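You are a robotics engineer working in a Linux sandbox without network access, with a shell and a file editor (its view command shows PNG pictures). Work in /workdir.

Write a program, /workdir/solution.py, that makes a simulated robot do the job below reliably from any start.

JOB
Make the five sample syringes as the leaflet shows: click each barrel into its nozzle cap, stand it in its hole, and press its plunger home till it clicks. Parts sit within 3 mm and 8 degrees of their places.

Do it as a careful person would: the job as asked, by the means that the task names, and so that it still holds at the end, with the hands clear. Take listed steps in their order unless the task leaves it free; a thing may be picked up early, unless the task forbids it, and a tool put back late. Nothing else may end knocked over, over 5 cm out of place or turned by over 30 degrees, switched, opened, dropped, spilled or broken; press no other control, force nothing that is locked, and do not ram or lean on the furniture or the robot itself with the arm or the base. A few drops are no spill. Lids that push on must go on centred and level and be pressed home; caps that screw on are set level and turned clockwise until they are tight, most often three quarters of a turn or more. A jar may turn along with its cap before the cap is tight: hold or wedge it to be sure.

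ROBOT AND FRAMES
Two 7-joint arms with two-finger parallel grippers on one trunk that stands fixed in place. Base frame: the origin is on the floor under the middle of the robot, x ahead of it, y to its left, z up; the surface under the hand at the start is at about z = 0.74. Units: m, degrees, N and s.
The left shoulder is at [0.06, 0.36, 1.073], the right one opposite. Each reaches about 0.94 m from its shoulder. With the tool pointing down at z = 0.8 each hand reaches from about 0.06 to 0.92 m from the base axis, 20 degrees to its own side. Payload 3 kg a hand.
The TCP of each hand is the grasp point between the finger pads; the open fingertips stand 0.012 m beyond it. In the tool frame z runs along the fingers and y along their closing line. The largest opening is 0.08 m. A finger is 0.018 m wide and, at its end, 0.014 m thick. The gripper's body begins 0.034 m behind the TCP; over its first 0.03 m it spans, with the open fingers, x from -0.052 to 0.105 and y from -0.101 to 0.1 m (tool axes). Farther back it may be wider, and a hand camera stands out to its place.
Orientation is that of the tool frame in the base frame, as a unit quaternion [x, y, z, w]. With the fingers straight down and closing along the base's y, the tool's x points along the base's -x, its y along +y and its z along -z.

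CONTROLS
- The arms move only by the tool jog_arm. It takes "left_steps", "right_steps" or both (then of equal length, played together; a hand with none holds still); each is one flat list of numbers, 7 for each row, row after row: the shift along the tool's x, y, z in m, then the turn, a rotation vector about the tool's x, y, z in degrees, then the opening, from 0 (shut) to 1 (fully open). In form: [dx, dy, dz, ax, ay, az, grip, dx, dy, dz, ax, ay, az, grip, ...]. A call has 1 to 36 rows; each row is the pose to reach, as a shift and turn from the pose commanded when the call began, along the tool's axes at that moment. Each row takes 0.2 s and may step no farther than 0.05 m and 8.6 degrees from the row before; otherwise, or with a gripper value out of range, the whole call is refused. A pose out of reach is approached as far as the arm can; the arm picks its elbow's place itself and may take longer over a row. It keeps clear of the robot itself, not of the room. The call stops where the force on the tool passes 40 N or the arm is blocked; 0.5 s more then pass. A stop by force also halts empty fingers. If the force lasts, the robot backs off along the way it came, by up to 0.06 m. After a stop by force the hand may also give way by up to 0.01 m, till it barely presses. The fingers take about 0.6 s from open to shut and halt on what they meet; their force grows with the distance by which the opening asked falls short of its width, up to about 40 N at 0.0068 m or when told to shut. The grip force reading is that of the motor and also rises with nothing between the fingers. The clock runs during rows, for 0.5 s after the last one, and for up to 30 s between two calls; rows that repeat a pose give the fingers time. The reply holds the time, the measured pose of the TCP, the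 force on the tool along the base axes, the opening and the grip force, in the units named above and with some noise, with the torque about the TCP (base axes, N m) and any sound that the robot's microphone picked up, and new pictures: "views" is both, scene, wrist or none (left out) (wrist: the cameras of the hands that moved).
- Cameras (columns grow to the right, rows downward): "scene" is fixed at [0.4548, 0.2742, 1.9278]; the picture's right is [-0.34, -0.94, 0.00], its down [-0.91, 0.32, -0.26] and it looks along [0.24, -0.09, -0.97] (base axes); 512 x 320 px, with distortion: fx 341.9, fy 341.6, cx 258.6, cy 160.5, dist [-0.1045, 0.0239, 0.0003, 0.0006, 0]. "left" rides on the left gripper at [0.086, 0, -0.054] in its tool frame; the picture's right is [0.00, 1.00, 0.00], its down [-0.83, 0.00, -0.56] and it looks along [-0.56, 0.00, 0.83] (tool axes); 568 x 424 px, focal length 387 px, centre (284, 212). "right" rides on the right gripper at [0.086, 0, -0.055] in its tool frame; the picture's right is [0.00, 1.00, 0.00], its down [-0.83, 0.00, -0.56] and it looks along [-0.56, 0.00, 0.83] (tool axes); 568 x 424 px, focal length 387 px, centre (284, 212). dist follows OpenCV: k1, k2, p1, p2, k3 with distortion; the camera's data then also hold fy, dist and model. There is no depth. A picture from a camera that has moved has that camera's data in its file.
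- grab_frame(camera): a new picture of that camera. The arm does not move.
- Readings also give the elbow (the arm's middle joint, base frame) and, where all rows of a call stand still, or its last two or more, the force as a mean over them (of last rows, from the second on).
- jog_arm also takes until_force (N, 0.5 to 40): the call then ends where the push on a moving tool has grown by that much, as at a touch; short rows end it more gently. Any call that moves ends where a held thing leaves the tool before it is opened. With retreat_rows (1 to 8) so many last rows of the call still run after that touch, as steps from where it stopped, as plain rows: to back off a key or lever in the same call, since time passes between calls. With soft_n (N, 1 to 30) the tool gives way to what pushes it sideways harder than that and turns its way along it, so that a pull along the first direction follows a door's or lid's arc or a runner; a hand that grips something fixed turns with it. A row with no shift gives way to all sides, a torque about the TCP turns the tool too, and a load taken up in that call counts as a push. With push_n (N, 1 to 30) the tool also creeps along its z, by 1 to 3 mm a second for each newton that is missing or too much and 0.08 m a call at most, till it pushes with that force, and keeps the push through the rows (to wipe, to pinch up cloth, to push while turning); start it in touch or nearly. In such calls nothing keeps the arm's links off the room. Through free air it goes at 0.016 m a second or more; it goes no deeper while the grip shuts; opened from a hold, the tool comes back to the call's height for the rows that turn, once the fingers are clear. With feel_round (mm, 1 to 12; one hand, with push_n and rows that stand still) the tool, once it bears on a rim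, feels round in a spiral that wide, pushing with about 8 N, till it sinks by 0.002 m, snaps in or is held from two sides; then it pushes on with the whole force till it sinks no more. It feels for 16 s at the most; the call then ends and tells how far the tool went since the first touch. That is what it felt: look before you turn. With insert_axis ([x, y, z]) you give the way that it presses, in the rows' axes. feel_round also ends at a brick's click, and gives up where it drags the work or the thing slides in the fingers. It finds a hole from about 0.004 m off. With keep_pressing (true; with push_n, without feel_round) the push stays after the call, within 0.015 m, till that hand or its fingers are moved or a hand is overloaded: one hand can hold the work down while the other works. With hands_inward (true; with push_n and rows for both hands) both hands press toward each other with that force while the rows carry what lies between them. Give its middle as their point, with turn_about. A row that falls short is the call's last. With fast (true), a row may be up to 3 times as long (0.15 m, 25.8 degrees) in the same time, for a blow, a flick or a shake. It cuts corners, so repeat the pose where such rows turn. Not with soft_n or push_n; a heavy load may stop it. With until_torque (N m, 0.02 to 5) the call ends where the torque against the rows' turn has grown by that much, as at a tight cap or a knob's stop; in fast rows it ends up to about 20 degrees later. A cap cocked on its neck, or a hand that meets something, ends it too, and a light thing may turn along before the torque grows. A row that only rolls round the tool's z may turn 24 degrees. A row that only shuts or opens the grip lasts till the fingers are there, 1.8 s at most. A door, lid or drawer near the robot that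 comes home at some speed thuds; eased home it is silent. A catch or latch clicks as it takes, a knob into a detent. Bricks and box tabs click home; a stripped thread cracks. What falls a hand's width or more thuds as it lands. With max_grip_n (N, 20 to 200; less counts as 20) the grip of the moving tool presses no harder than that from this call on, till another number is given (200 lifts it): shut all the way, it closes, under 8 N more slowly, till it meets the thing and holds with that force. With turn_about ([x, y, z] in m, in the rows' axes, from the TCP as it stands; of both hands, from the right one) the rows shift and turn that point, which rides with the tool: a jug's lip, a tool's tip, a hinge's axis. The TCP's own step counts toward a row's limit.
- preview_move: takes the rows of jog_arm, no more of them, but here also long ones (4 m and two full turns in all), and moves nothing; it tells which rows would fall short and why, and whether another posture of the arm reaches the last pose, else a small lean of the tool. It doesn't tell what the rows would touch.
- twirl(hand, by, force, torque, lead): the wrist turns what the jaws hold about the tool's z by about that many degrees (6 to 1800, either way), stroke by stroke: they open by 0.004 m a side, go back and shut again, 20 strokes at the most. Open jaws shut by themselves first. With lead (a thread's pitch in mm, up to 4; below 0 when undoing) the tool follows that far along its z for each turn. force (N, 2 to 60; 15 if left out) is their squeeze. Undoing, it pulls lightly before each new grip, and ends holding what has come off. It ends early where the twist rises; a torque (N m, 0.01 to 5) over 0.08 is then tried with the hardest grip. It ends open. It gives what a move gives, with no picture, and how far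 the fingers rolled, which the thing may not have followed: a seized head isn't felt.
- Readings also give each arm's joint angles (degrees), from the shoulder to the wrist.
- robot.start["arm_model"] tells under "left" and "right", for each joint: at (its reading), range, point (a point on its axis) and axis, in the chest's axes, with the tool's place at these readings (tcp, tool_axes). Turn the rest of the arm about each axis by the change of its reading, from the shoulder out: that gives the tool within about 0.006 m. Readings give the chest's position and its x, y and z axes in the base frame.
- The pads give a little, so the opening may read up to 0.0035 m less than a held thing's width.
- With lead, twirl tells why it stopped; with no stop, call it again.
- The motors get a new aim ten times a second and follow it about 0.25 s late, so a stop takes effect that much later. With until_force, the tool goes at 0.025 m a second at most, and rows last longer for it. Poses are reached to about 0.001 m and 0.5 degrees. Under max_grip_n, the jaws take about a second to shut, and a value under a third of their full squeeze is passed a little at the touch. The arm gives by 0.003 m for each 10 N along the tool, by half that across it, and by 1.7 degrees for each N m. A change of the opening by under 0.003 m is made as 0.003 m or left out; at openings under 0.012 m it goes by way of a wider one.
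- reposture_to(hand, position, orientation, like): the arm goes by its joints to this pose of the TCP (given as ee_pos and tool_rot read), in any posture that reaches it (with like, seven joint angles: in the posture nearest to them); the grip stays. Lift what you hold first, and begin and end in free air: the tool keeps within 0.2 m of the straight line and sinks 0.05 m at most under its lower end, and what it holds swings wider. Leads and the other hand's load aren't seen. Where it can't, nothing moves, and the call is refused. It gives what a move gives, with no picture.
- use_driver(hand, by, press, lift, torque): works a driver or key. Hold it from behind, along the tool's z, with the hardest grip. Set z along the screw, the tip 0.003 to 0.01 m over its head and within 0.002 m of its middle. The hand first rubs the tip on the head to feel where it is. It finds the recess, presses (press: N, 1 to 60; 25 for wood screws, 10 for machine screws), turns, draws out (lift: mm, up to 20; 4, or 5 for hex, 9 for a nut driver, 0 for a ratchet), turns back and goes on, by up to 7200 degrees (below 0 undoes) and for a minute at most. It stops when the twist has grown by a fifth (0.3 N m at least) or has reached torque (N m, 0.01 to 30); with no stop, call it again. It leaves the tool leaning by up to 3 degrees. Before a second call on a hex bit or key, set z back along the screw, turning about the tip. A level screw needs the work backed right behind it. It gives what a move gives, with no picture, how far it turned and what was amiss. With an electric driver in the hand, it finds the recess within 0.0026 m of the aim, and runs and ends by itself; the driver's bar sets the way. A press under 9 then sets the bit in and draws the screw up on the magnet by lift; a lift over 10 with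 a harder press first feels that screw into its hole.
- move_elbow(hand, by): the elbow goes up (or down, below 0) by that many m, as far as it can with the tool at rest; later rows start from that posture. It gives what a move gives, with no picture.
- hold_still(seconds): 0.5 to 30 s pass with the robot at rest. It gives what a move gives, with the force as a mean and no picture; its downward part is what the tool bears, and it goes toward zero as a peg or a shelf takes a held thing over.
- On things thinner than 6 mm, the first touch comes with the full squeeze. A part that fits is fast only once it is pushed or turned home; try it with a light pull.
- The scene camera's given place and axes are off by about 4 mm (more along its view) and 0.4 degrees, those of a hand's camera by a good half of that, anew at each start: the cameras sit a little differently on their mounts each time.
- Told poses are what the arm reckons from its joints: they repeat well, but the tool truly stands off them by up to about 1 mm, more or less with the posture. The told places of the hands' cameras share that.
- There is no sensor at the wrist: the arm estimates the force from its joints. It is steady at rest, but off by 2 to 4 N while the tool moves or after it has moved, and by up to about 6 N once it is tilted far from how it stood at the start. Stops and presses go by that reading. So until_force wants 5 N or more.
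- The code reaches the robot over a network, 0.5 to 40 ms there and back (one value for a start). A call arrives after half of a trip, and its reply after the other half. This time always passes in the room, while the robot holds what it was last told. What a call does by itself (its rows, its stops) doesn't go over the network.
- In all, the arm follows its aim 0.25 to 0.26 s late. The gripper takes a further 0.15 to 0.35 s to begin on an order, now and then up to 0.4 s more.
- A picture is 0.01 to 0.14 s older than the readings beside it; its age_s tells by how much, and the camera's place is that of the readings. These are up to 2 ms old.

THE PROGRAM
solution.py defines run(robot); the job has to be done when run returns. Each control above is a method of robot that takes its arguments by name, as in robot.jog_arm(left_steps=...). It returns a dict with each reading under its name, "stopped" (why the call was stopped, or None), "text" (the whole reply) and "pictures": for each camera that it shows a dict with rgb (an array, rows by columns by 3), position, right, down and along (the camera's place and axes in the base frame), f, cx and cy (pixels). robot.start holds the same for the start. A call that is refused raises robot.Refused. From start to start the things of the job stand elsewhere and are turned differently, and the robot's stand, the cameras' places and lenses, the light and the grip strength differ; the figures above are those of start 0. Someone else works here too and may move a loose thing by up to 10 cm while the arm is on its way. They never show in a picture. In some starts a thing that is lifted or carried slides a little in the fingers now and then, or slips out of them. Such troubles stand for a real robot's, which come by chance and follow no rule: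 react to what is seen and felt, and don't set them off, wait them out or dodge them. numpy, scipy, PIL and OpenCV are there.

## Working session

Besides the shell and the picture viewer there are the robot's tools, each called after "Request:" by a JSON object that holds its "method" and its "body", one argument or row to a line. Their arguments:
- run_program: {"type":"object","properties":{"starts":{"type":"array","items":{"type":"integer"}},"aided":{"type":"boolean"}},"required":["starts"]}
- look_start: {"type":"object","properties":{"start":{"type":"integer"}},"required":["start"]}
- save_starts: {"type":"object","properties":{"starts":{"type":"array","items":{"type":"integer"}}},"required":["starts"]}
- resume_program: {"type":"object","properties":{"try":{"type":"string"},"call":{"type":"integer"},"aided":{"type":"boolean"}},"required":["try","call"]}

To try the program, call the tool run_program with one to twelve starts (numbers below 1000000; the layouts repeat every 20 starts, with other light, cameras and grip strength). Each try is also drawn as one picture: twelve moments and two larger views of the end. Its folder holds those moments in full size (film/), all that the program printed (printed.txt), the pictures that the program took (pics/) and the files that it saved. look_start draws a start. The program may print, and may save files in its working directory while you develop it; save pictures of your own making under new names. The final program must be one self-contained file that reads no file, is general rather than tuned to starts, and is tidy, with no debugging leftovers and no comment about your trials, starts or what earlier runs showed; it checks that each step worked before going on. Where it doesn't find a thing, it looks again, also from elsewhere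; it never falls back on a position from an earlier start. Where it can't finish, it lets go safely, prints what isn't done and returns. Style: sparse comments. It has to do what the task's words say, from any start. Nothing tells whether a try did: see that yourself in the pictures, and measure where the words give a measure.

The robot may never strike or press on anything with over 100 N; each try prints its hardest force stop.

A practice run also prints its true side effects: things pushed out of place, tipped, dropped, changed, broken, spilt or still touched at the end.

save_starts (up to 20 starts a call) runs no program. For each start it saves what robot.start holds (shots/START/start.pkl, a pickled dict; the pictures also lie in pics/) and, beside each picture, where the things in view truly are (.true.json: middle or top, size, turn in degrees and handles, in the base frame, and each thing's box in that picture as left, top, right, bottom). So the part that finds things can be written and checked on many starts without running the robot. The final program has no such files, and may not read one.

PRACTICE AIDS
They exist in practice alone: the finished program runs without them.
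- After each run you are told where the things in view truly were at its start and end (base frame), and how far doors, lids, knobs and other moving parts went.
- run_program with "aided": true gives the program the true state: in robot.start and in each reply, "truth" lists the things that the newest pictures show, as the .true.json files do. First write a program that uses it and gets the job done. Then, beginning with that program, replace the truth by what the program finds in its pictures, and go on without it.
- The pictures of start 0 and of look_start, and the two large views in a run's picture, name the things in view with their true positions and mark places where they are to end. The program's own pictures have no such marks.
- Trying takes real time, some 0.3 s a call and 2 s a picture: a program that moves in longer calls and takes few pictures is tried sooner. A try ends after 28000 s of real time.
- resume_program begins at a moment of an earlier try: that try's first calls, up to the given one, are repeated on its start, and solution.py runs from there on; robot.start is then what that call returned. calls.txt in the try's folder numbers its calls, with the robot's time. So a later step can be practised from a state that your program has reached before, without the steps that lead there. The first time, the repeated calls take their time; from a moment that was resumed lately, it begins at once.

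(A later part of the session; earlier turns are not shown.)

```bash
cd /workdir && cat src/d_plan.py
```

```text
MOVE_COST = 3.0
BLOCKED_COST = 7.0
ROLLS = np.array([pose(rotation=about(UP, a)) for a in range(0, 360, 4)])


class Grip:
    """A way to hold a part: its pose in the tool frame and the width between the pads.

    The closing fingers turn a lying part on the table by `skew`, so that the hand can stand askew to it.
    When it is let go on the table, the part tips over into the pose `rest`.
    """

    def __init__(self, T, width, cost=0.0, skew=0, rest=None):
        self.T, self.width, self.cost, self.skew = T, width, cost, skew
        self.rest = T if rest is None else rest
        self.endwise = abs(T[1, 2]) > 0.5
        self.pinch = width < 6 * MM

    def resting(self):
        return Grip(self.rest, self.width)

    def tipping(self, angle):
        """The same grip for a part that is set on its foot's edge and tips to that angle from the fingers."""
        return Grip(self.T, self.width, self.cost, rest=pose(self.T[:3, 3], frame(-about([0, 1, 0], angle)[:, 2])))

    def turned(self, place, part=1.0):
        pivot = apply(place, local(self.T, 5 * MM * UP) * UP)
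        return pose(pivot, about(UP, self.skew * part)) @ shifted(place, -pivot)


class Stance:
    """A tool pose with a grip, reached straight down from `hover`, where the arm's joints read `joints`."""

    def __init__(self, hand, grip, T, opening, lift, cost, blocked):
        self.hand, self.grip, self.T, self.opening, self.cost, self.blocked = hand, grip, T, opening, cost, blocked
        self.hover, self.joints = shifted(T, lift * UP), None


def cost_of(*stances):
    return sum(s.cost if s else np.inf for s in stances)


def cross_grip(part, angle, station=None, depth=None, cost=0.0):
    """Holds the part across its axis, whose foot end points `angle` from the fingers toward the camera.

    The axis passes `depth` beyond the TCP at `station`; by default as deep and as near the top as the table
    under a lying part and its flange or disc allow.
    """
    sine, cosine = np.sin(np.radians(angle)), np.cos(np.radians(angle))
    if depth is None:
        rise = resting_rise(part)
        height = part.below(rise) + rise * (part.top - 0.022 if station is None else station)
        slant = np.radians(abs(angle)) + np.arcsin(rise)
        depth = max(3.5 * MM, 12 * MM - (height - 2 * MM - 9 * MM * abs(np.cos(slant))) / np.sin(slant))
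    if station is None and part.kind == "cap":
        station = (12 * MM - depth) * cosine + 9 * MM * abs(sine) + 3 * MM
    elif station is None:
        station = part.top - 5 * MM - (depth + 7 * MM) * cosine - 9 * MM * abs(sine)
    down = np.array([sine, 0, cosine])
    radius = {"barrel": BODY_R, "cap": CAP_R, "plunger": 0.9 * PISTON_R}[part.kind][part.size]
    return Grip(pose(depth * UP + station * down, frame(-down)), 2 * radius, cost)


def working_grips(part):
    """The grips from which a barrel or plunger can be fitted."""
    if stands(part):
        return [cross_grip(part, a, depth=3.5 * MM, cost=c) for a, c in ((0, .2), (20, 0), (35, 0), (50, .3), (65, .9), (-25, .9))]
    return [cross_grip(part, a, cost=c) for a, c in ((37, .2), (45, 0), (55, .2), (65, .7), (77, 1.5))]


def stands(part):
    return part.kind != "barrel" and part.T[2, 2] > 0.9


def raising_grips(cap):
    """The grips with which a lying cap can be stood up."""
    return [cross_grip(cap, a, s, cost=0.5).tipping(rest) for a, s, rest in ((44, 0.011, 32), (-62, 0.014, -52))]


def carrying_grips(part):
    """The grips for moving a part on the table."""
    ends = [np.array([0, side, 0.0]) for side in (1, -1)]
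    if part.kind == "cap":
        if stands(part):
            return [cross_grip(part, a, s, d, c + abs(a) / 150) for a in (0, 25, -25, -45) for s, d, c in ((0.019, 0.005, 0), (0.022, 0.008, 0.7))]
        if part.T[2, 2] < -0.9:
            laying = [cross_grip(part, a, 0.018, 0.006).tipping(rest) for a, rest in ((28, 48), (-48, -68))]
            return [Grip(g.T @ END_FOR_END, g.width, rest=g.rest @ END_FOR_END) for g in laying]
        grips = raising_grips(part) + [cross_grip(part, a, CAP_L / 2, cost=0.3) for a in (90, -90)]
        return grips + [Grip(pose(8 * MM * UP - end * part.middle[2], frame(end)), CAP_L, 0.5) for end in ends]
    grips = working_grips(part)
    if stands(part):
        return grips
    grips += [cross_grip(part, a, s * part.top, cost=abs(s - 0.55) + abs(abs(a) - 90) / 150)
              for a in (90, -90, 120, 60) for s in (0.33, 0.55, 0.75)]
    if part.kind == "barrel":
        grips += [Grip(pose((12.4 * MM + BODY_R[part.size]) * UP - end * (part.top - 1.4 * MM), frame(end)), 3.2 * MM, 1.3) for end in ends]
    return grips


def awkward_grips(part):
    """More ways to take a part that is hemmed in."""
    if part.T[2, 2] < 0.5:
        grips = [cross_grip(part, side * a, s * part.top, cost=abs(s - 0.55) + abs(a - 90) / 100)
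                 for side in (1, -1) for a in range(50, 131, 8) for s in (0.33, 0.55, 0.75)]
        grips += [g for g in carrying_grips(part) if g.endwise]
        return [Grip(g.T, g.width, g.cost + abs(skew) / 14, skew) for g in grips for skew in range(-42, 43, 14)]
    angles = range(-78, 79, 6)
    if part.kind == "plunger":
        return [Grip(cross_grip(part, a, part.top - 1.3 * MM, 6 * MM).T, 2 * DISC_R[part.size], 2.5) for a in angles]
    return [cross_grip(part, a, 0.021 if part.kind == "cap" else None, 7 * MM, 1) for a in angles]


def per_scene(method):
    """Keeps the results of a planner's method for as long as nothing has moved."""
    @functools.wraps(method)
    def kept(self, *args):
        state = (len(self.failures), b"".join(t.world(self.scene.tools).tobytes() for t in self.scene.known + self.scene.unexplored))
        if self.kept.get("state") != state:
            self.kept = {"state": state}
        if (method, args) not in self.kept:
            self.kept[method, args] = method(self, *args)
        return self.kept[method, args]
    return kept


class Planner:
    """Chooses grips and poses among the things of the scene."""

    def __init__(self, scene, chains):
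        self.scene, self.chains = scene, chains
        self.failures, self.verdicts, self.kept = [], {}, {}

    def postures(self, hand, poses, relief, near=None):
        """The best posture for each pose, and its cost (infinite where there is none)."""
        chain = self.chains[hand]
        joints, costs = np.zeros((len(poses), 7)), np.full(len(poses), np.inf)
        within = np.flatnonzero(chain.spans(poses))
        if len(within):
            q, good = chain.postures(poses[within])
            flat = q.reshape(-1, 7)
            cost = chain.strain(flat) + (0 if near is None else np.linalg.norm(flat - near, axis=1) / 200)
            cost = np.where(good.ravel() & relief.clears_arm(*chain.balls(flat)), cost, np.inf).reshape(-1, 3)
            joints[within], costs[within] = q[np.arange(len(q)), cost.argmin(1)], cost.min(1)
        return joints, costs

    def rolls(self, hand, part, place, grip, slack, lenient):
        """The stances that hold the part at a place and keep the hand clear of things, rolled about its axis."""
        place = grip.turned(place)
        axis, skew = place[:3, 2], np.radians(abs(grip.skew))
        steep = abs(axis[2]) > 0.5
        if steep:
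            opening = 2 * max(r for _, _, r, _ in part.rods) + (13 if slack else 7) * MM
        else:
            opening = (grip.width + (10 if grip.pinch else 7) * MM) / np.cos(skew) + 18 * MM * np.tan(skew)
        held = pose(grip.T[:3, 3], frame(grip.T[:3, 2], np.array([1e-3, 0, 1])))
        poses = pose(place[:3, 3], frame(axis, np.array([1e-3, 0, -1]))) @ ROLLS[::1 if grip.endwise else 3 if steep else 2] @ np.linalg.inv(held)
        outward = unit(place[:2, 3] - self.chains[hand].points[0, :2])
        poses = poses[(abs(poses[:, 2, 1]) < 0.28) & (poses[:, 2, 2] < -0.15) & (poses[:, :2, 2] @ outward > -0.6)
                      & self.chains[hand].spans(poses)]
        if not len(poses):
            return []
        relief = self.scene.relief(part)
        points = apply_all(poses, hand_skin(round(opening / MM)))
        rises = relief.rises(points)
        lifts = np.maximum(rises[:, -1], max(relief.rises(apply(place, part.skin(0.01)))[-1], 0.04)) + 2 * MM
        blocked = (rises[:, 0] > slack) & lenient
        if blocked.any():
            rises[blocked] = self.scene.relief(*self.scene.loose, part).rises(points[blocked])
        early = np.clip(rises[:, 3], 0, slack)
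        costs = (MARGIN_COST[(rises <= early[:, None]).sum(1)] + BLOCKED_COST * blocked + 2 * abs(poses[:, 2, 1])
                 + 0.3 * (1 + poses[:, 2, 2]) + 20 * early)
        return [Stance(hand, grip, shifted(T, e * UP), opening, lift - e, cost, b)
                for T, e, lift, cost, b in zip(poses, early, lifts, costs, blocked) if cost < np.inf]

    def best(self, hand, groups, relief):
        """The cheapest reachable stance of each group, or None."""
        chain, stances = self.chains[hand], [s for group in groups for s in group]
        if stances:
            low, costs = self.postures(hand, np.array([s.T for s in stances]), relief)
            high, keep = low.copy(), np.flatnonzero(costs < np.inf)
            if len(keep):
                high[keep], good = chain.solve([stances[k].hover for k in keep], low[keep], rounds=14)
                change = abs(high[keep] - low[keep]).max(1)
                costs[keep] = np.where(good & (change < 50), np.maximum(costs[keep], chain.strain(high[keep])) + change / 80, np.inf)
            for stance, joints, cost in zip(stances, high, costs):
                stance.joints = joints
                stance.cost += cost + 2.5 * sum(alike(stance.T, T) for T in self.failures)
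        return [min((s for s in group if s.cost < np.inf), key=cost_of, default=None) for group in groups]

    def stances(self, hand, part, pairs, slack=0.0, lenient=False):
        """The best stance for each (place, grip). It may end `slack` higher; `lenient` admits loose parts in the way."""
        groups = [self.rolls(hand, part, place, grip, slack, lenient) for place, grip in pairs]
        return self.best(hand, groups, self.scene.relief(part))

    @per_scene
    def picks(self, part, lenient=True):
        """The stances that take a part off the table, best first."""
        found = []
        for grips in (carrying_grips, awkward_grips):
            if all(s.cost > MOVE_COST + 1 for s in found):
                pairs = [(part.T, g) for g in grips(part)]
                found += [s for hand in HANDS for s in self.stances(hand, part, pairs, lenient=lenient)
                          if s and (not s.grip.skew or self.turns_freely(part, s.grip))]
        return sorted(found, key=lambda s: s.cost + s.grip.cost)

    def turns_freely(self, part, grip):
        points = apply_all(np.array([grip.turned(part.T, k / 3) for k in range(4)]), part.skin(0.008))
        gaps = [o.distance(points).min(1) for o in self.scene.others(part) if o.distance(part.place) < 0.15]
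        return all(gap.min() > min(gap[0] - 2 * MM, 2 * MM) for gap in gaps)

    @per_scene
    def free_places(self, part, upright, hands, shun):
        """(pose, cost) for open spots on the table within reach of the hands, away from the points to shun."""
        low, high = self.scene.rack.T[:2, 3] + TABLE_SPAN
        spots = np.array([[x, y, TABLE_Z + 0.01] for x in spaced(low[0] + 0.03, 0.88, 0.015) for y in spaced(low[1] + 0.06, high[1] - 0.06, 0.015)])
        others = self.scene.others(part) + self.scene.unexplored
        room = np.min([o.distance(spots) for o in others], 0)
        reach = np.max([np.linalg.norm(spots[:, :2] - self.chains[h].points[0, :2], axis=1) for h in hands], 0)
        inland = np.minimum(spots[:, :2] - low, high - spots[:, :2]).min(1)
        costs = 2 * np.exp(-room / 0.03) + 3 * np.exp(-inland / 0.035) + 12 * np.maximum(reach - 0.7, 0)
        costs += sum(4 * np.exp(-(np.linalg.norm(spots[:, :2] - p[:2], axis=1) / 0.2) ** 2) for p in shun)
        costs += 0.7 * np.linalg.norm(spots - self.scene.whereabouts(part), axis=1)
        costs[room < 0.022] = np.inf
        places, skin = [], part.skin(0.008)
        for _ in range(12):
            k = costs.argmin()
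            for T in [pose([*spots[k, :2], TABLE_Z])] if upright else [lying(part, spots[k], a) for a in range(0, 360, 30)]:
                points = apply(T, skin)
                inland = min((points[:, :2] - low).min(), (high - points[:, :2]).min())
                if min(o.distance(points).min() for o in others) > 0.008 and inland > 0.018 and costs[k] < np.inf:
                    places.append((T, costs[k] + (not upright) * 5 * np.exp(-inland / 0.025)))
            costs[np.linalg.norm(spots - spots[k], axis=1) < 0.05] = np.inf
        return places

    def relocation(self, part, picks, upright, user=None, later=None, shun=()):
        """The cheapest (cost, pick, place) that moves the part to a free spot; `later` prices the places."""
        best = (np.inf, None, None)
        for hand in HANDS:
            own = [s for s in picks if s.hand == hand and (not upright or s.grip.T[2, 2] < -0.2)][:8]
            places = self.free_places(part, upright, frozenset({hand, user or hand}), tuple(map(tuple, shun))) if own else []
            if later and places:
                places = [(T, cost + more) for (T, cost), more in zip(places, later([T for T, _ in places])) if more < np.inf]
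            pairs = list(itertools.product(sorted(places, key=lambda p: p[1])[:5 if upright else 24], own))
            for ((T, cost), pick), put in zip(pairs, self.stances(hand, part, [(T, s.grip.resting()) for (T, _), s in pairs])):
                total = MOVE_COST + cost + pick.grip.cost + cost_of(pick, put)
                if total < best[0]:
                    best = (total, pick, T)
        return best

    def click_stances(self, hand, barrel, cap, pairs, lenient=False):
        places = [pose(T[:3, 3] + CAPPED * UP) for T, _ in pairs]
        others, skin = self.scene.others(barrel, cap), barrel.skin(0.005)
        roomy = [T[2, 2] > 0.99 and min(o.distance(apply(P, skin)).min() for o in others) > 3 * MM for (T, _), P in zip(pairs, places)]
        found = iter(self.stances(hand, barrel, [(P, g) for P, (_, g), ok in zip(places, pairs, roomy) if ok], lenient=lenient))
        return [next(found) if ok else None for ok in roomy]

    def next_move(self, part):
        """The first move toward fitting a part: (cost, thing, pick, place), with no place if it can be fitted now."""
        cap = self.scene.cap_for(part)
        goal, slack = self.scene.goal(part)
        grips, options = working_grips(part), []
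        for hand in HANDS:
            ends = self.stances(hand, part, [(goal, g) for g in grips], slack, True)
            usable = [g for g, end in zip(grips, ends) if end]
            picks = self.stances(hand, part, [(part.T, g) for g in usable], lenient=True)
            clicks = self.click_stances(hand, part, cap, [(cap.T, g) for g in usable], True) if cap else picks
            for end, pick, click in zip(filter(None, ends), picks, clicks):
                needs = [(cap, click), (part, pick)] if cap else [(part, pick)]
                options.append((end.cost + end.grip.cost + sum(min(cost_of(s), MOVE_COST + 1) for _, s in needs), end, needs))
        best = (np.inf, None, None, None)
        for bound, end, needs in sorted(options, key=lambda o: o[0]):
            if bound > best[0] - 0.5:
                break
            total, moves, stances = end.cost + end.grip.cost, [], [(part, end)]
            for thing, direct in needs:
                cost, pick, place = cost_of(direct), direct, None
                if cost > MOVE_COST + 1:
                    cost, pick, place = min((cost, pick, place), self.preparation(thing, part, end), key=lambda m: m[0])
                total += cost
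                stances.append((part if place is None else thing, pick))
                if place is not None:
                    moves.append((thing, pick, place))
            if total < best[0]:
                blocked = [(t, s) for t, s in stances if s.blocked]
                free = [m for m in moves if not m[1].blocked]
                move = free[0] if free else self.clearing(*blocked[0], [s.T[:3, 3] for _, s in stances]) if blocked else (part, needs[-1][1], None)
                if move:
                    best = (total, *move)
        return best

    def preparation(self, thing, part, end):
        """A relocation after which the hand and grip of `end` can take the part, or click it into the cap."""
        def later(places):
            pairs = [(T, end.grip) for T in places]
            found = self.stances(end.hand, part, pairs) if thing is part else self.click_stances(end.hand, part, thing, pairs)
            return [cost_of(s) for s in found]

        move = self.relocation(thing, self.picks(thing), thing.kind == "cap" or stands(thing), end.hand, later)
        return move if move[0] < 3 * MOVE_COST else min(move, self.detour(thing, end.hand), key=lambda m: m[0])

    @per_scene
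    def detour(self, thing, user):
        """A relocation to where the part can be taken anew for its preparation."""
        def later(places):
            return np.min([[cost_of(s) for s in self.stances(hand, thing, [(T, g) for T in places])]
                           for hand in HANDS for g in raising_grips(thing)], 0)

        if thing.kind == "cap" and not stands(thing):
            cost, pick, place = self.relocation(thing, self.picks(thing), False, later=later)
        else:
            cost, pick, place = self.relocation(thing, self.picks(thing), stands(thing), user, shun=[thing.place])
        raised = self.relocation(thing, self.picks(thing), True, user) if thing.kind == "cap" and not stands(thing) else (np.inf,)
        return min((cost + 2 * MOVE_COST, pick, place), (raised[0] + MOVE_COST, *raised[1:]), key=lambda m: m[0])

    def clearing(self, held, stance, shun):
        """A move that takes a loose part out of the way of a stance, or None."""
        hand = make_hand(stance.opening).at(stance.T)

        def gap(thing):
            skin = apply(thing.T, thing.skin(0.005))
            return min(hand.distance(skin - drop * UP).min() for drop in spaced(0, 0.12, 0.01))

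        in_way = sorted((t for t in self.scene.loose if t is not held and gap(t) < 6 * MM), key=gap)
        return next(filter(None, (self.removal(t, shun, False) for t in in_way)), None)

    def removal(self, thing, shun, lenient):
        """A move toward getting a part to an open spot away from the rack and the points to shun, or None."""
        _, pick, place = self.relocation(thing, self.picks(thing, lenient), stands(thing), shun=shun + [self.scene.rack.place])
        return pick and (self.clearing(thing, pick, [thing.place]) if pick.blocked else (thing, pick, place))

    def access(self, thing):
        """What it costs to take a part, or to click into a cap, with the other loose parts out of the way."""
        stances = list(self.picks(thing))
        if thing.kind == "cap":
            barrel = make_barrel(thing.size)
            stances += [s for hand in HANDS for s in self.click_stances(hand, barrel, thing, [(thing.T, g) for g in working_grips(barrel)], True) if s]
        return min((s.cost + s.grip.cost - BLOCKED_COST * s.blocked for s in stances), default=np.inf)

    def shut_in(self, thing):
        """Tells if a loose part will be much harder to get at once the syringes stand in the rack."""
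        scene, key = self.scene, (thing, *thing.place.round(2))
        if key not in self.verdicts:
            future = copy.copy(scene)
            future.unexplored = [p.at(scene.goal(p)[0]) for p in scene.barrels + scene.plungers * (thing.kind == "plunger")
                                 if thing.kind == "plunger" or p.size != thing.size]
            later = Planner(future, self.chains).access(thing) if scene.rack.distance(thing.place) < 0.15 else 0
            self.verdicts[key] = later > 3.5 and later > self.access(thing) + 1.5
        return self.verdicts[key]

    def choose(self, parts, current):
        """The next move toward fitting one of the parts, with that part: (part, thing, pick, place), or None."""
        scene = self.scene
        urgent = [t for t in scene.loose if self.shut_in(t) and any(p.size == t.size for p in parts)]
        for thing in urgent:
            move = self.removal(thing, [], True)
            if move:
                return thing, *move

        def urgency(part):
            return part is not current, min(scene.rack.distance(t.place) for t in (part, scene.cap_for(part) or part))

        best, choice = np.inf, None
        for group in ([p for p in parts if any(t.size == p.size for t in urgent)], parts):
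            for part in sorted(group, key=urgency):
                cost, *move = self.next_move(part)
                if cost < best:
                    best, choice = cost, (part, *move)
                if best < 3 * MOVE_COST:
                    break
            if choice:
                break
        return choice

    def press_stances(self, plunger):
        """Each hand's stance that sets the shut fingertips on the middle of a plunger's disc when it is home."""
        top = apply(self.scene.goal(plunger)[0], PLUNGER_L[plunger.size] * UP)
        relief, poses = self.scene.relief(plunger), []
        for tilt, azimuth in itertools.product((0, 20, 35, 50, 65, -20, -40), range(0, 360, 15)):
            R = about(UP, azimuth) @ about([0, 1, 0], -tilt) @ DOWN
            poses.append(pose(top - R @ [9 * MM * np.sign(tilt), 0, 12 * MM], R))
        rises = relief.rises(apply_all(np.array(poses), hand_skin(0)))
        costs = MARGIN_COST[(rises <= 0).sum(1)]
        found = [self.best(hand, [[Stance(hand, None, T, 0, max(r[-1], 0.03 + plunger.T[2, 3] + PLUNGER_L[plunger.size] - top[2]) + 4 * MM, cost + 1 + T[2, 2], False)
                                   for T, r, cost in zip(poses, rises, costs) if cost < np.inf]], relief)[0] for hand in HANDS]
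        return [s for s in found if s]


def alike(A, B):
    return np.linalg.norm(A[:3, 3] - B[:3, 3]) < 0.015 and abs(A[:3, :3] - B[:3, :3]).max() < 0.12


class Scene:
    """What is known of the things on the table; a thing that has not been found has no pose."""

    def __init__(self, tools):
        self.tools = tools
        self.rack = make_rack()
        self.barrels, self.caps, self.plungers = ([make(i) for i in range(5)] for make in (make_barrel, make_cap, make_plunger))
        self.things = [self.rack, *make_holders(), make_leaflet(), *self.plungers, *self.barrels, *self.caps]
        self.unexplored = [Thing("unexplored", boxes=[box((480, -900, 0), (1100, 900, 170)), box((930, -900, 0), (1100, 900, 270))]).at(pose(TABLE_Z * UP))]
        self.pressed = set()
        self.reliefs = {}

    def others(self, *left_out):
        return [t for t in self.things if t.T is not None and not t.hand and t not in left_out]

    @property
    def known(self):
        return [t for t in self.things if t.T is not None]

    @property
    def missing(self):
        return [t for t in self.things if t.T is None]

    @property
    def held(self):
        return next((t for t in self.things if t.hand), None)

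    def lose(self, thing):
        """Forgets a thing's pose, and keeps the arms off the places where it may be."""
        skin = apply(thing.world(self.tools), thing.skin(0.02))
        height = 0.06 if thing.hand else skin[:, 2].max() - TABLE_Z
        zone = box([*(skin.min(0)[:2] - 0.1) / MM, 0], [*(skin.max(0)[:2] + 0.1) / MM, height / MM])
        self.unexplored.append(Thing("unexplored", boxes=[zone]).at(pose(TABLE_Z * UP)))
        self.pressed.discard(thing)
        thing.T = thing.hand = None

    def whereabouts(self, thing):
        return apply(thing.world(self.tools), thing.middle)

    @property
    def loose(self):
        return [t for t in self.others() if t.rods and not self.fitted(t)]

    def cap_for(self, part):
        return self.caps[part.size] if part.kind == "barrel" and self.caps[part.size] in self.things else None

    def goal(self, part):
        """Where a barrel or plunger belongs, and how far above that it may be let go."""
        seat = apply(self.rack.T, [0, (2 - part.size) * PITCH, SEATED])
        return (pose(seat), 5 * MM) if part.kind == "barrel" else (pose(seat + PRESSED * UP), 40 * MM)

    def leeway(self, part):
        return 4 * MM if part.kind == "barrel" else BARREL_L[part.size] - PRESSED - 15 * MM

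    def fitted(self, part):
        """Tells if a capped barrel stands in its hole, or a plunger in its barrel."""
        if part.kind == "cap" or part.T is None or part.hand or self.cap_for(part):
            return False
        off = part.T[:3, 3] - self.goal(part)[0][:3, 3]
        return np.hypot(*off[:2]) < 4 * MM and -4 * MM < off[2] < self.leeway(part) and part.T[2, 2] > 0.995

    def relief(self, *left_out):
        things = self.others(*left_out) + self.unexplored
        key = b"".join(t.T.tobytes() for t in things)
        sides = (-0.62, 0.62) if self.rack.T is None else self.rack.T[1, 3] + TABLE_SPAN[:, 1] + [-0.13, 0.2]
        self.reliefs[key] = self.reliefs.pop(key, None) or Relief(things, sides)
        if len(self.reliefs) > 4:
            del self.reliefs[next(iter(self.reliefs))]
        return self.reliefs[key]
```

```bash
cd /workdir && cat src/c_arm.py src/e_motion.py
```

```text
class Chain:
    """An arm's kinematics for many postures at once; angles in degrees."""

    def __init__(self, model, chest):
        self.home, self.range = np.array(model["at"]), np.array(model["range"])
        self.points, self.axes = apply(chest, model["point"]), unit(model["axis"]) @ chest[:3, :3].T
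        self.tool = chest @ pose(model["tcp"], Rotation.from_matrix(np.transpose(model["tool_axes"])).as_matrix())
        self.skew = np.array([np.cross(np.eye(3), a) for a in self.axes])

    def forward(self, q):
        angles = np.radians(np.atleast_2d(q) - self.home)[:, :, None, None]
        n = len(angles)
        R, p = np.broadcast_to(np.eye(3), (n, 3, 3)), np.zeros((n, 3))
        points, axes = np.empty((n, 7, 3)), np.empty((n, 7, 3))
        for j, K in enumerate(self.skew):
            points[:, j], axes[:, j] = R @ self.points[j] + p, R @ self.axes[j]
            R = R @ (np.eye(3) + np.sin(angles[:, j]) * K + (1 - np.cos(angles[:, j])) * (K @ K))
            p = points[:, j] - R @ self.points[j]
        T = np.tile(np.eye(4), (n, 1, 1))
        T[:, :3, :3], T[:, :3, 3] = R, p
        return T @ self.tool, points, axes

    def solve(self, targets, seeds, margin=4, rounds=30):
        """Returns postures near the seeds, and which of them reach their targets."""
        targets = np.reshape(targets, (-1, 4, 4))
        low, high = self.range[:, 0] + margin, self.range[:, 1] - margin
        low[3] = 28 + margin
        q = np.clip(np.broadcast_to(seeds, (len(targets), 7)), low, high)
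        for k in range(rounds):
            T, points, axes = self.forward(q)
            twist = Rotation.from_matrix(targets[:, :3, :3] @ T[:, :3, :3].transpose(0, 2, 1)).as_rotvec()
            error = np.hstack([targets[:, :3, 3] - T[:, :3, 3], 0.25 * twist])
            J = np.concatenate([np.cross(axes, T[:, None, :3, 3] - points), 0.25 * axes], 2)
            relax = np.maximum(low + 20 - q, 0) - np.maximum(q - high + 20, 0)
            relax[:, 2] -= 0.3 * q[:, 2]
            relax = np.radians(relax) * 0.6 * (k < rounds - 6)
            A = J.transpose(0, 2, 1) @ J + 1e-4 * np.eye(6)
            rest = error - np.einsum("njk,nj->nk", J, relax)
            step = np.degrees(relax + (J @ np.linalg.solve(A, rest[..., None]))[..., 0])
            q = np.clip(q + step / np.maximum(abs(step).max(1, keepdims=True) / 25, 1), low, high)
        return q, np.linalg.norm(error, axis=1) < 0.5 * MM

    def spans(self, targets):
        """Tells for which tool poses the wrist lies within the arm's length."""
        return np.linalg.norm(targets[:, :3, 3] - 0.207 * targets[:, :3, 2] - self.points[0], axis=1) < 0.81

    def postures(self, targets):
        """Solves each target from several seeds; returns arrays by target and seed."""
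        targets = np.reshape(targets, (-1, 4, 4))
        seeds = np.tile([0, 25, 0, 100, 0, 55, self.range[6].mean()], (3, 1))
        seeds[:, 6] += [-110, 0, 110]
        q, good = self.solve(np.repeat(targets, 3, 0), np.tile(seeds, (len(targets), 1)))
        return q.reshape(-1, 3, 7), good.reshape(-1, 3)

    def strain(self, q):
        """A cost for postures near a joint's end, near full stretch or with the elbow swung aside."""
        room = np.minimum(q - self.range[:, 0], self.range[:, 1] - q)
        room[:, 3] = np.minimum(room[:, 3], (q[:, 3] - 25) / 2)
        return 3 * np.exp(-room / 7).sum(1) + abs(q[:, 2]) / 100

    def balls(self, q):
        """Centres and radii of balls around the arm (the first ARM_BALLS) and the hand."""
        T, points, axes = self.forward(q)
        elbow, wrist, across = points[:, 3], points[:, 4], axes[:, 5]
        back = axes[:, 4] * np.sign(((elbow - wrist) * axes[:, 4]).sum(1, keepdims=True))
        arm = [elbow, wrist + 0.3 * back, wrist + 0.2 * back]
        arm += [wrist + a * back + side * b * across for a, b in ((0.1, 0.05), (0, 0.06)) for side in (1, -1)]
        hand = np.array([[0, 0, 0], [0, .06, -.07], [0, -.06, -.07], [.09, 0, -.06], [0, 0, -.15], [0, 0, -.25]])
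        return (np.concatenate([np.stack(arm, 1), apply_all(T, hand)], 1),
                np.array([.1, .07, .08, .06, .06, .065, .065, .06, .06, .06, .035, .075, .06]))


def aimed(target, distance, azimuth, elevation):
    """The tool pose whose camera looks at the target along that azimuth, that far below the level."""
    along = heading(azimuth) * np.cos(np.radians(elevation)) - UP * np.sin(np.radians(elevation))
    return pose(target - distance * along, frame(along, heading(azimuth + 90))) @ np.linalg.inv(CAMERA)


MARGINS = np.array([1, 2, 4, 8, 16, 28]) * MM
MARGIN_COST = np.array([np.inf, 5, 2.2, 0.8, 0.3, 0.1, 0])
ARM_BALLS = 7
SPHERE = unit([d for d in itertools.product((-1, 0, 1), repeat=3) if any(d)])


class Relief:
    """Height maps of things and of the space beside the table, grown by each of MARGINS, in 1 mm cells."""
    corner, shape = np.array([0.44, -1.0]), np.array([700, 2000])

    def __init__(self, things, sides):
        heights = np.zeros(self.shape, np.float32)
        for thing in things:
            if thing.kind == "plunger" and thing.T[2, 3] < TABLE_Z + 2 * MM:
                thing = thing.at(thing.T)
                thing.rods = [(0, thing.top + 2 * MM, DISC_R[thing.size] + 3 * MM, WHITE)]
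            cells = self.cells(apply(thing.T, thing.skin(0.008 if thing.rods else 1)))
            window = tuple(slice(max(a - 3, 0), min(b + 4, n)) for a, b, n in zip(cells.min(0), cells.max(0), self.shape))
            flat = np.moveaxis(np.mgrid[window], 0, -1).reshape(-1, 2) * MM + self.corner
            eye = thing.place + 100 * UP
            rays = unit(np.column_stack([flat, np.full(len(flat), TABLE_Z)]) - eye)
            depth, owner, _ = cast([thing], None, eye, rays)
            heights[window] = np.maximum(heights[window], ((eye[2] + depth * rays[:, 2]) * (owner == 0)).reshape(heights[window].shape))
        y = self.corner[1] + MM * np.arange(self.shape[1])
        heights[:, (y < sides[0]) | (y > sides[1])] = 9
        self.maps = []
        for margin, more in zip(MARGINS, np.rint(np.diff(MARGINS, prepend=0) / MM).astype(int)):
            for radius in [more] if more < 4 else [4] * (more // 4):
                disc = np.hypot(*np.mgrid[-radius:radius + 1, -radius:radius + 1]) < radius + 0.3
                heights = cv2.dilate(heights, disc.astype(np.uint8))
            self.maps.append(np.maximum(heights + np.float32(margin), np.float32(TABLE_Z + 1 * MM)).ravel())

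    def cells(self, points):
        return np.clip(np.rint((points[..., :2] - self.corner) / MM).astype(int), 0, self.shape - 1)

    def rises(self, points):
        """How far each set of points has to rise to keep each margin."""
        index = self.cells(points) @ [self.shape[1], 1]
        return np.stack([(heights[index] - points[..., 2]).max(-1) for heights in self.maps], -1)

    def headroom(self, points):
        """Like rises, but the margins are also kept from the table."""
        return np.maximum(self.rises(points), TABLE_Z + MARGINS - points[..., 2].min(-1)[..., None])

    def clears_arm(self, centres, radii):
        points = centres[:, :ARM_BALLS, None] + radii[:ARM_BALLS, None, None] * SPHERE
        return self.rises(points.reshape(len(centres), -1, 3))[:, 3] <= 0


PARKS = np.array([[0.42, 0.42, 1.1], [0.34, 0.54, 1.12], [0.35, 0.46, 1.12], [0.26, 0.62, 1.12]])
WIDE = 0.08


class Setback(Exception):
    """A step did not work out; the job goes on from what is then seen."""


def other_hand(hand):
    return HANDS[hand == "left"]


class Arms:
    """Moves the arms clear of the scene and of each other, and keeps their latest readings."""

    def __init__(self, robot):
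        self.robot, start = robot, robot.start
        chest = pose(start["chest position"], np.transpose(start["chest axes"]))
        self.chains = {hand: Chain(start["arm_model"][hand], chest) for hand in HANDS}
        self.cameras = {hand: Camera(hand, start["pictures"][hand]) for hand in HANDS}
        self.tools, self.aims, self.widths, self.joints = {}, {}, {}, {}
        self.openings = dict.fromkeys(HANDS, WIDE)
        self.refused = []
        self.scene = Scene(self.tools)
        self.planner = Planner(self.scene, self.chains)
        self.read(start)
        self.aims.update(self.tools)

    def read(self, reply, moved=None, aim=None):
        for hand in HANDS:
            self.tools[hand] = pose(reply[f"{hand}_ee_pos"], Rotation.from_quat(reply[f"{hand}_tool_rot"]).as_matrix())
            self.widths[hand], self.joints[hand] = reply[f"{hand}_width"], np.array(reply[f"{hand}_joint angles"])
        if moved:
            # The joints stick a little, so a full correction overshoots: the next move makes up for part of the miss.
            shift, twist = difference(aim, self.tools[moved])
            trust = 1 if reply["stopped"] or np.linalg.norm(shift) > 0.02 else 0.35
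            self.aims[moved] = aim @ pose(trust * shift, turn(np.radians(trust * twist)))
        part = self.scene.held
        if part and self.widths[part.hand] < 0.7 * MM:
            self.scene.lose(part)
            raise Setback(f"the {part} slipped out of the fingers")
        return reply

    def jog(self, hand, T, step=0.025, hold=0, **options):
        """Moves in a straight line; with until_force, the reply's "stopped" tells of a touch."""
        shift, twist = difference(self.aims[hand], T)
        count = int(np.clip(np.ceil(max(np.linalg.norm(shift) / step, np.linalg.norm(twist) / 6)), 1, 36 - hold))
        rows = [[*(part * shift), *(part * twist), self.openings[hand] / WIDE] for part in np.minimum(np.arange(1, count + hold + 1) / count, 1)]
        reply = self.read(self.robot.jog_arm(**{f"{hand}_steps": np.ravel(rows).tolist()}, **options), hand, T)
        if reply["stopped"] and "until_force" not in options:
            self.wait()
            raise Setback(reply["stopped"])
        return reply

    def nudge(self, hand, shift, **options):
        return self.jog(hand, shifted(self.aims[hand], shift), **options)

    def level(self, hand, rise):
        """The pose straight over or under the hand's aim, that far above where the hand is."""
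        return shifted(self.aims[hand], (self.tools[hand][2, 3] + rise - self.aims[hand][2, 3]) * UP)

    def wait(self):
        return self.read(self.robot.hold_still(seconds=0.5))

    def open_to(self, hand, opening):
        if opening != self.openings[hand]:
            self.openings[hand] = min(opening, WIDE)
            self.nudge(hand, 0, hold=2)

    def widest(self, T, opening, part, margin=2):
        """The widest opening from `opening` up at which a hand keeps one of MARGINS from all but the part."""
        relief = self.scene.relief(part)
        for width in range(2 * int(opening / MM / 2) + 2, 81, 2):
            skin = hand_skin(width)
            if relief.rises(apply(T, skin[skin[:, 2] > -0.033]))[margin] > 1 * MM:
                break
            opening = width * MM
        return opening

    def picture(self, hand):
        self.wait()
        picture = self.robot.grab_frame(camera=hand)["pictures"][hand]
        return View(self.cameras[hand], picture, self.tools, self.widths[hand], self.shape(other_hand(hand)))

    def shape(self, hand):
        """A hand and its forearm as things."""
        elbow, wrist = self.chains[hand].forward(self.joints[hand])[1][0, 3:5]
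        forearm = Thing("forearm", rods=[(-0.07, np.linalg.norm(elbow - wrist), 0.09, ROBOT)])
        return [make_hand(self.widths[hand]).at(self.tools[hand]), forearm.at(pose(wrist, frame(elbow - wrist)))]

    def skin(self, hand):
        """Points on a hand and on what it holds, in the tool frame."""
        points, part = hand_skin(round(self.widths[hand] / MM), 2), self.scene.held
        return np.vstack([points, apply(part.T, part.skin(0.012))]) if part and part.hand == hand else points

    def gaps(self, hand, postures, others_posture=None):
        """The distance from the other arm in each posture."""
        other = other_hand(hand)
        centres, radii = self.chains[hand].balls(postures)
        there, sizes = self.chains[other].balls(self.joints[other] if others_posture is None else others_posture)
        return (np.linalg.norm(centres[:, :, None] - there, axis=-1) - radii[:, None] - sizes).min((1, 2))

    def lower(self, hand, T, force=8, tolerance=1.5 * MM):
        """Goes down to a pose in stages, ready to stop at a touch; returns the height that is left."""
        touches = 0
        for _ in range(14):
            left = self.tools[hand][2, 3] - T[2, 3]
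            stage = max(left - 0.04, 0.008 if left > 0.014 else 0)
            if self.jog(hand, shifted(T, stage * UP), step=0.005 if stage else 0.002, until_force=force)["stopped"]:
                self.wait()
                touches += 1
                if touches == 2 or self.tools[hand][2, 3] - T[2, 3] < tolerance:
                    break
            elif not stage:
                break
        return self.tools[hand][2, 3] - T[2, 3]

    def rise(self, hand):
        """Lifts the hand straight up till it is clear of everything."""
        rises = self.scene.relief().headroom(apply(self.tools[hand], self.skin(hand)))
        if rises[-2] > -4 * MM and rises[-1] < 1:
            top = self.level(hand, rises[-1])
            if rises[-1] > 0.03:
                self.nudge(hand, 0.015 * UP, step=0.005)
            self.jog(hand, top, step=0.012)

    def stretch_cost(self, hand, start, end):
        """The cost of going straight from one posture to another; infinite if that is not safe."""
        chain, relief = self.chains[hand], self.scene.relief()
        postures = np.linspace(start, end, 2 + int(abs(end - start) @ [1.5, 1.5, 1, 1.2, .6, .6, .3] / 2))
        poses = chain.forward(postures)[0]
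        path, points = poses[:, :3, 3], apply_all(poses, self.skin(hand))
        safe = (not any(abs(np.array([start, end]) - pair).max() < 3 for pair in self.refused)
                and np.linalg.norm(path - np.linspace(path[0], path[-1], len(path)), axis=1).max() < 0.17
                and path[:, 2].min() > path[[0, -1], 2].min() - 0.04
                and relief.headroom(points)[:, -2].max() <= 0
                and relief.clears_arm(*chain.balls(postures))[1:].all()
                and self.gaps(hand, postures).min() >= min(0.01, self.gaps(hand, start)[0] - 2 * MM))
        if not safe:
            return np.inf
        # Loose things may have been moved since they were seen, so low stretches near them cost extra.
        wary = np.full(len(path), TABLE_Z + 0.05)
        for thing in self.scene.loose:
            near = np.linalg.norm(path[:, :2] - thing.place[:2], axis=1) < 0.2
            wary[near] = np.maximum(wary[near], 2 * thing.place[2] - TABLE_Z + 0.015)
        sideways = np.linalg.norm(np.diff(points[:, ::10, :2], axis=0), axis=2).mean(1)
        cost = 40 + np.linalg.norm(end - start) + 2500 * sideways @ (points[..., 2].min(1) < wary)[1:]
        part = self.scene.held
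        if part and part.hand == hand:
            carried = apply_all(poses, part.place[None])[:, 0]
            overhang = max(self.scene.rack.T[0, 3] + TABLE_SPAN[0, 0] + 0.08 - carried[:, 0].min(), 0)
            cost += 3000 * overhang + 300 * (carried[:, 2].max() - TABLE_Z)
        return cost

    def route(self, hand, T, joints):
        """The (pose, posture) stops of a safe way to a pose, or None."""
        chain, here = self.chains[hand], self.joints[hand]
        between = [here + part * (joints - here) for part in (0.33, 0.67)]
        ends = [(self.tools[hand], here), (T, joints)]
        ends += [(pose(self.tools[hand][:3, 3] * (1 - part) + T[:3, 3] * part, swing(M[:3, 2], -UP) @ M[:3, :3]), q)
                 for part, q, M in zip((0.33, 0.67), between, chain.forward(between)[0])]
        vias = [(shifted(E, up * UP + back * unit((chain.points[0] - E[:3, 3]) * [1, 1, 0])), q) for E, q in ends
                for up, back in ((.04, 0), (.09, 0), (.16, 0), (.05, .07), (.14, .1), (.25, .05), (.28, .16))]
        postures, good = chain.solve([V for V, _ in vias], [q for _, q in vias])
        stops = ends[:2] + [(V, q) for (V, _), q, ok in zip(vias, postures, good) if ok]
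        postures = np.array([q for _, q in stops])
        costs, checked = 40 + np.linalg.norm(postures[:, None] - postures, axis=2), set()
        while True:
            total, previous = dijkstra(costs, indices=1, return_predecessors=True)
            if total[0] == np.inf:
                return None
            way = [0]
            while way[-1] != 1:
                way.append(previous[way[-1]])
            unchecked = [pair for pair in zip(way, way[1:]) if pair not in checked]
            if not unchecked:
                return [stops[k] for k in way[1:]]
            for a, b in unchecked:
                costs[b, a] = self.stretch_cost(hand, postures[a], postures[b])
                checked.add((a, b))

    def travel(self, hand, T, joints):
        for _ in range(6):
            if abs(self.tools[hand] - T).max() < 0.01 and abs(self.joints[hand] - joints).max() < 10:
                return
            self.rise(hand)
            route = self.route(hand, T, joints)
            if route is None:
                break
            if all(self.reposture(hand, *stop) for stop in route):
                return
        raise Setback(f"the {hand} arm has no clear way")

    def reposture(self, hand, T, joints):
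        try:
            reply = self.robot.reposture_to(hand=hand, position=T[:3, 3].tolist(), like=joints.tolist(),
                                            orientation=Rotation.from_matrix(T[:3, :3]).as_quat().tolist())
        except self.robot.Refused:
            self.refused.append((self.joints[hand], joints))
            return False
        if self.read(reply, hand, T)["stopped"]:
            self.wait()
            raise Setback(reply["stopped"])
        return True

    def park(self, hand, others_posture=None):
        """Takes an arm back to its own side, clear of the posture that the other is about to take."""
        poses = np.array([pose(p * [1, 1 if hand == "left" else -1, 1], DOWN) for p in PARKS])
        postures, costs = self.planner.postures(hand, poses, self.scene.relief())
        costs[self.scene.relief().rises(apply_all(poses, hand_skin(80, 2)))[:, -1] > 0] = np.inf
        crowding = np.maximum(0.12 - self.gaps(hand, postures, others_posture), 0)
        k = np.argmin(np.where(costs < np.inf, crowding, np.inf))
        if np.linalg.norm(self.tools[hand][:3, 3] - poses[k, :3, 3]) > 0.02:
            self.travel(hand, poses[k], postures[k])

    def hover(self, stance):
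        self.park(other_hand(stance.hand), stance.joints)
        self.travel(stance.hand, stance.hover, stance.joints)

    def viewpoints(self, hand, points, distances, azimuths, elevations, subjects=()):
        """(cost, pose, posture) for the ways to look at points, best first; the first of each range is preferred."""
        target, scene = np.mean(points, 0), self.scene
        choices = list(itertools.product(distances, azimuths, elevations))
        poses = np.array([aimed(target, *choice) for choice in choices])
        costs = abs(np.array(choices) - choices[0]) @ [6, 0.02 * (len(azimuths) < 8), 0.02]
        costs[scene.relief().rises(apply_all(poses, hand_skin(80, 2)))[:, -1] > 0] = np.inf
        costs[(poses[:, 0, 3] < 0.3) | (poses[:, 2, 3] < TABLE_Z + 0.07)] = np.inf
        clear = np.flatnonzero(costs < np.inf)
        postures, strain = self.planner.postures(hand, poses[clear], scene.relief(), self.joints[hand])
        screens = [t for t in scene.known if t not in subjects] + self.shape(other_hand(hand))
        found = []
        for k, posture, cost, gap in zip(clear, postures, strain, self.gaps(hand, postures) if len(clear) else ()):
            if cost < np.inf and gap > 0.02:
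                seen = unhidden(np.array(points), (poses[k] @ CAMERA)[:3, 3], screens, self.tools).mean() if subjects else 1
                if seen > 0.4:
                    found.append((costs[k] + 0.6 * cost + 6 * (1 - seen), poses[k], posture))
        return sorted(found, key=lambda v: v[0])

    def look(self, hand, viewpoints):
        """A view from the first viewpoint that the arm gets to, as a list that may be empty."""
        for _, T, posture in viewpoints[:4]:
            held = self.scene.held
            try:
                self.travel(hand, T, posture)
            except Setback:
                if held is not self.scene.held:
                    raise
                continue
            self.open_to(hand, WIDE)
            return [self.picture(hand)]
        return []
```

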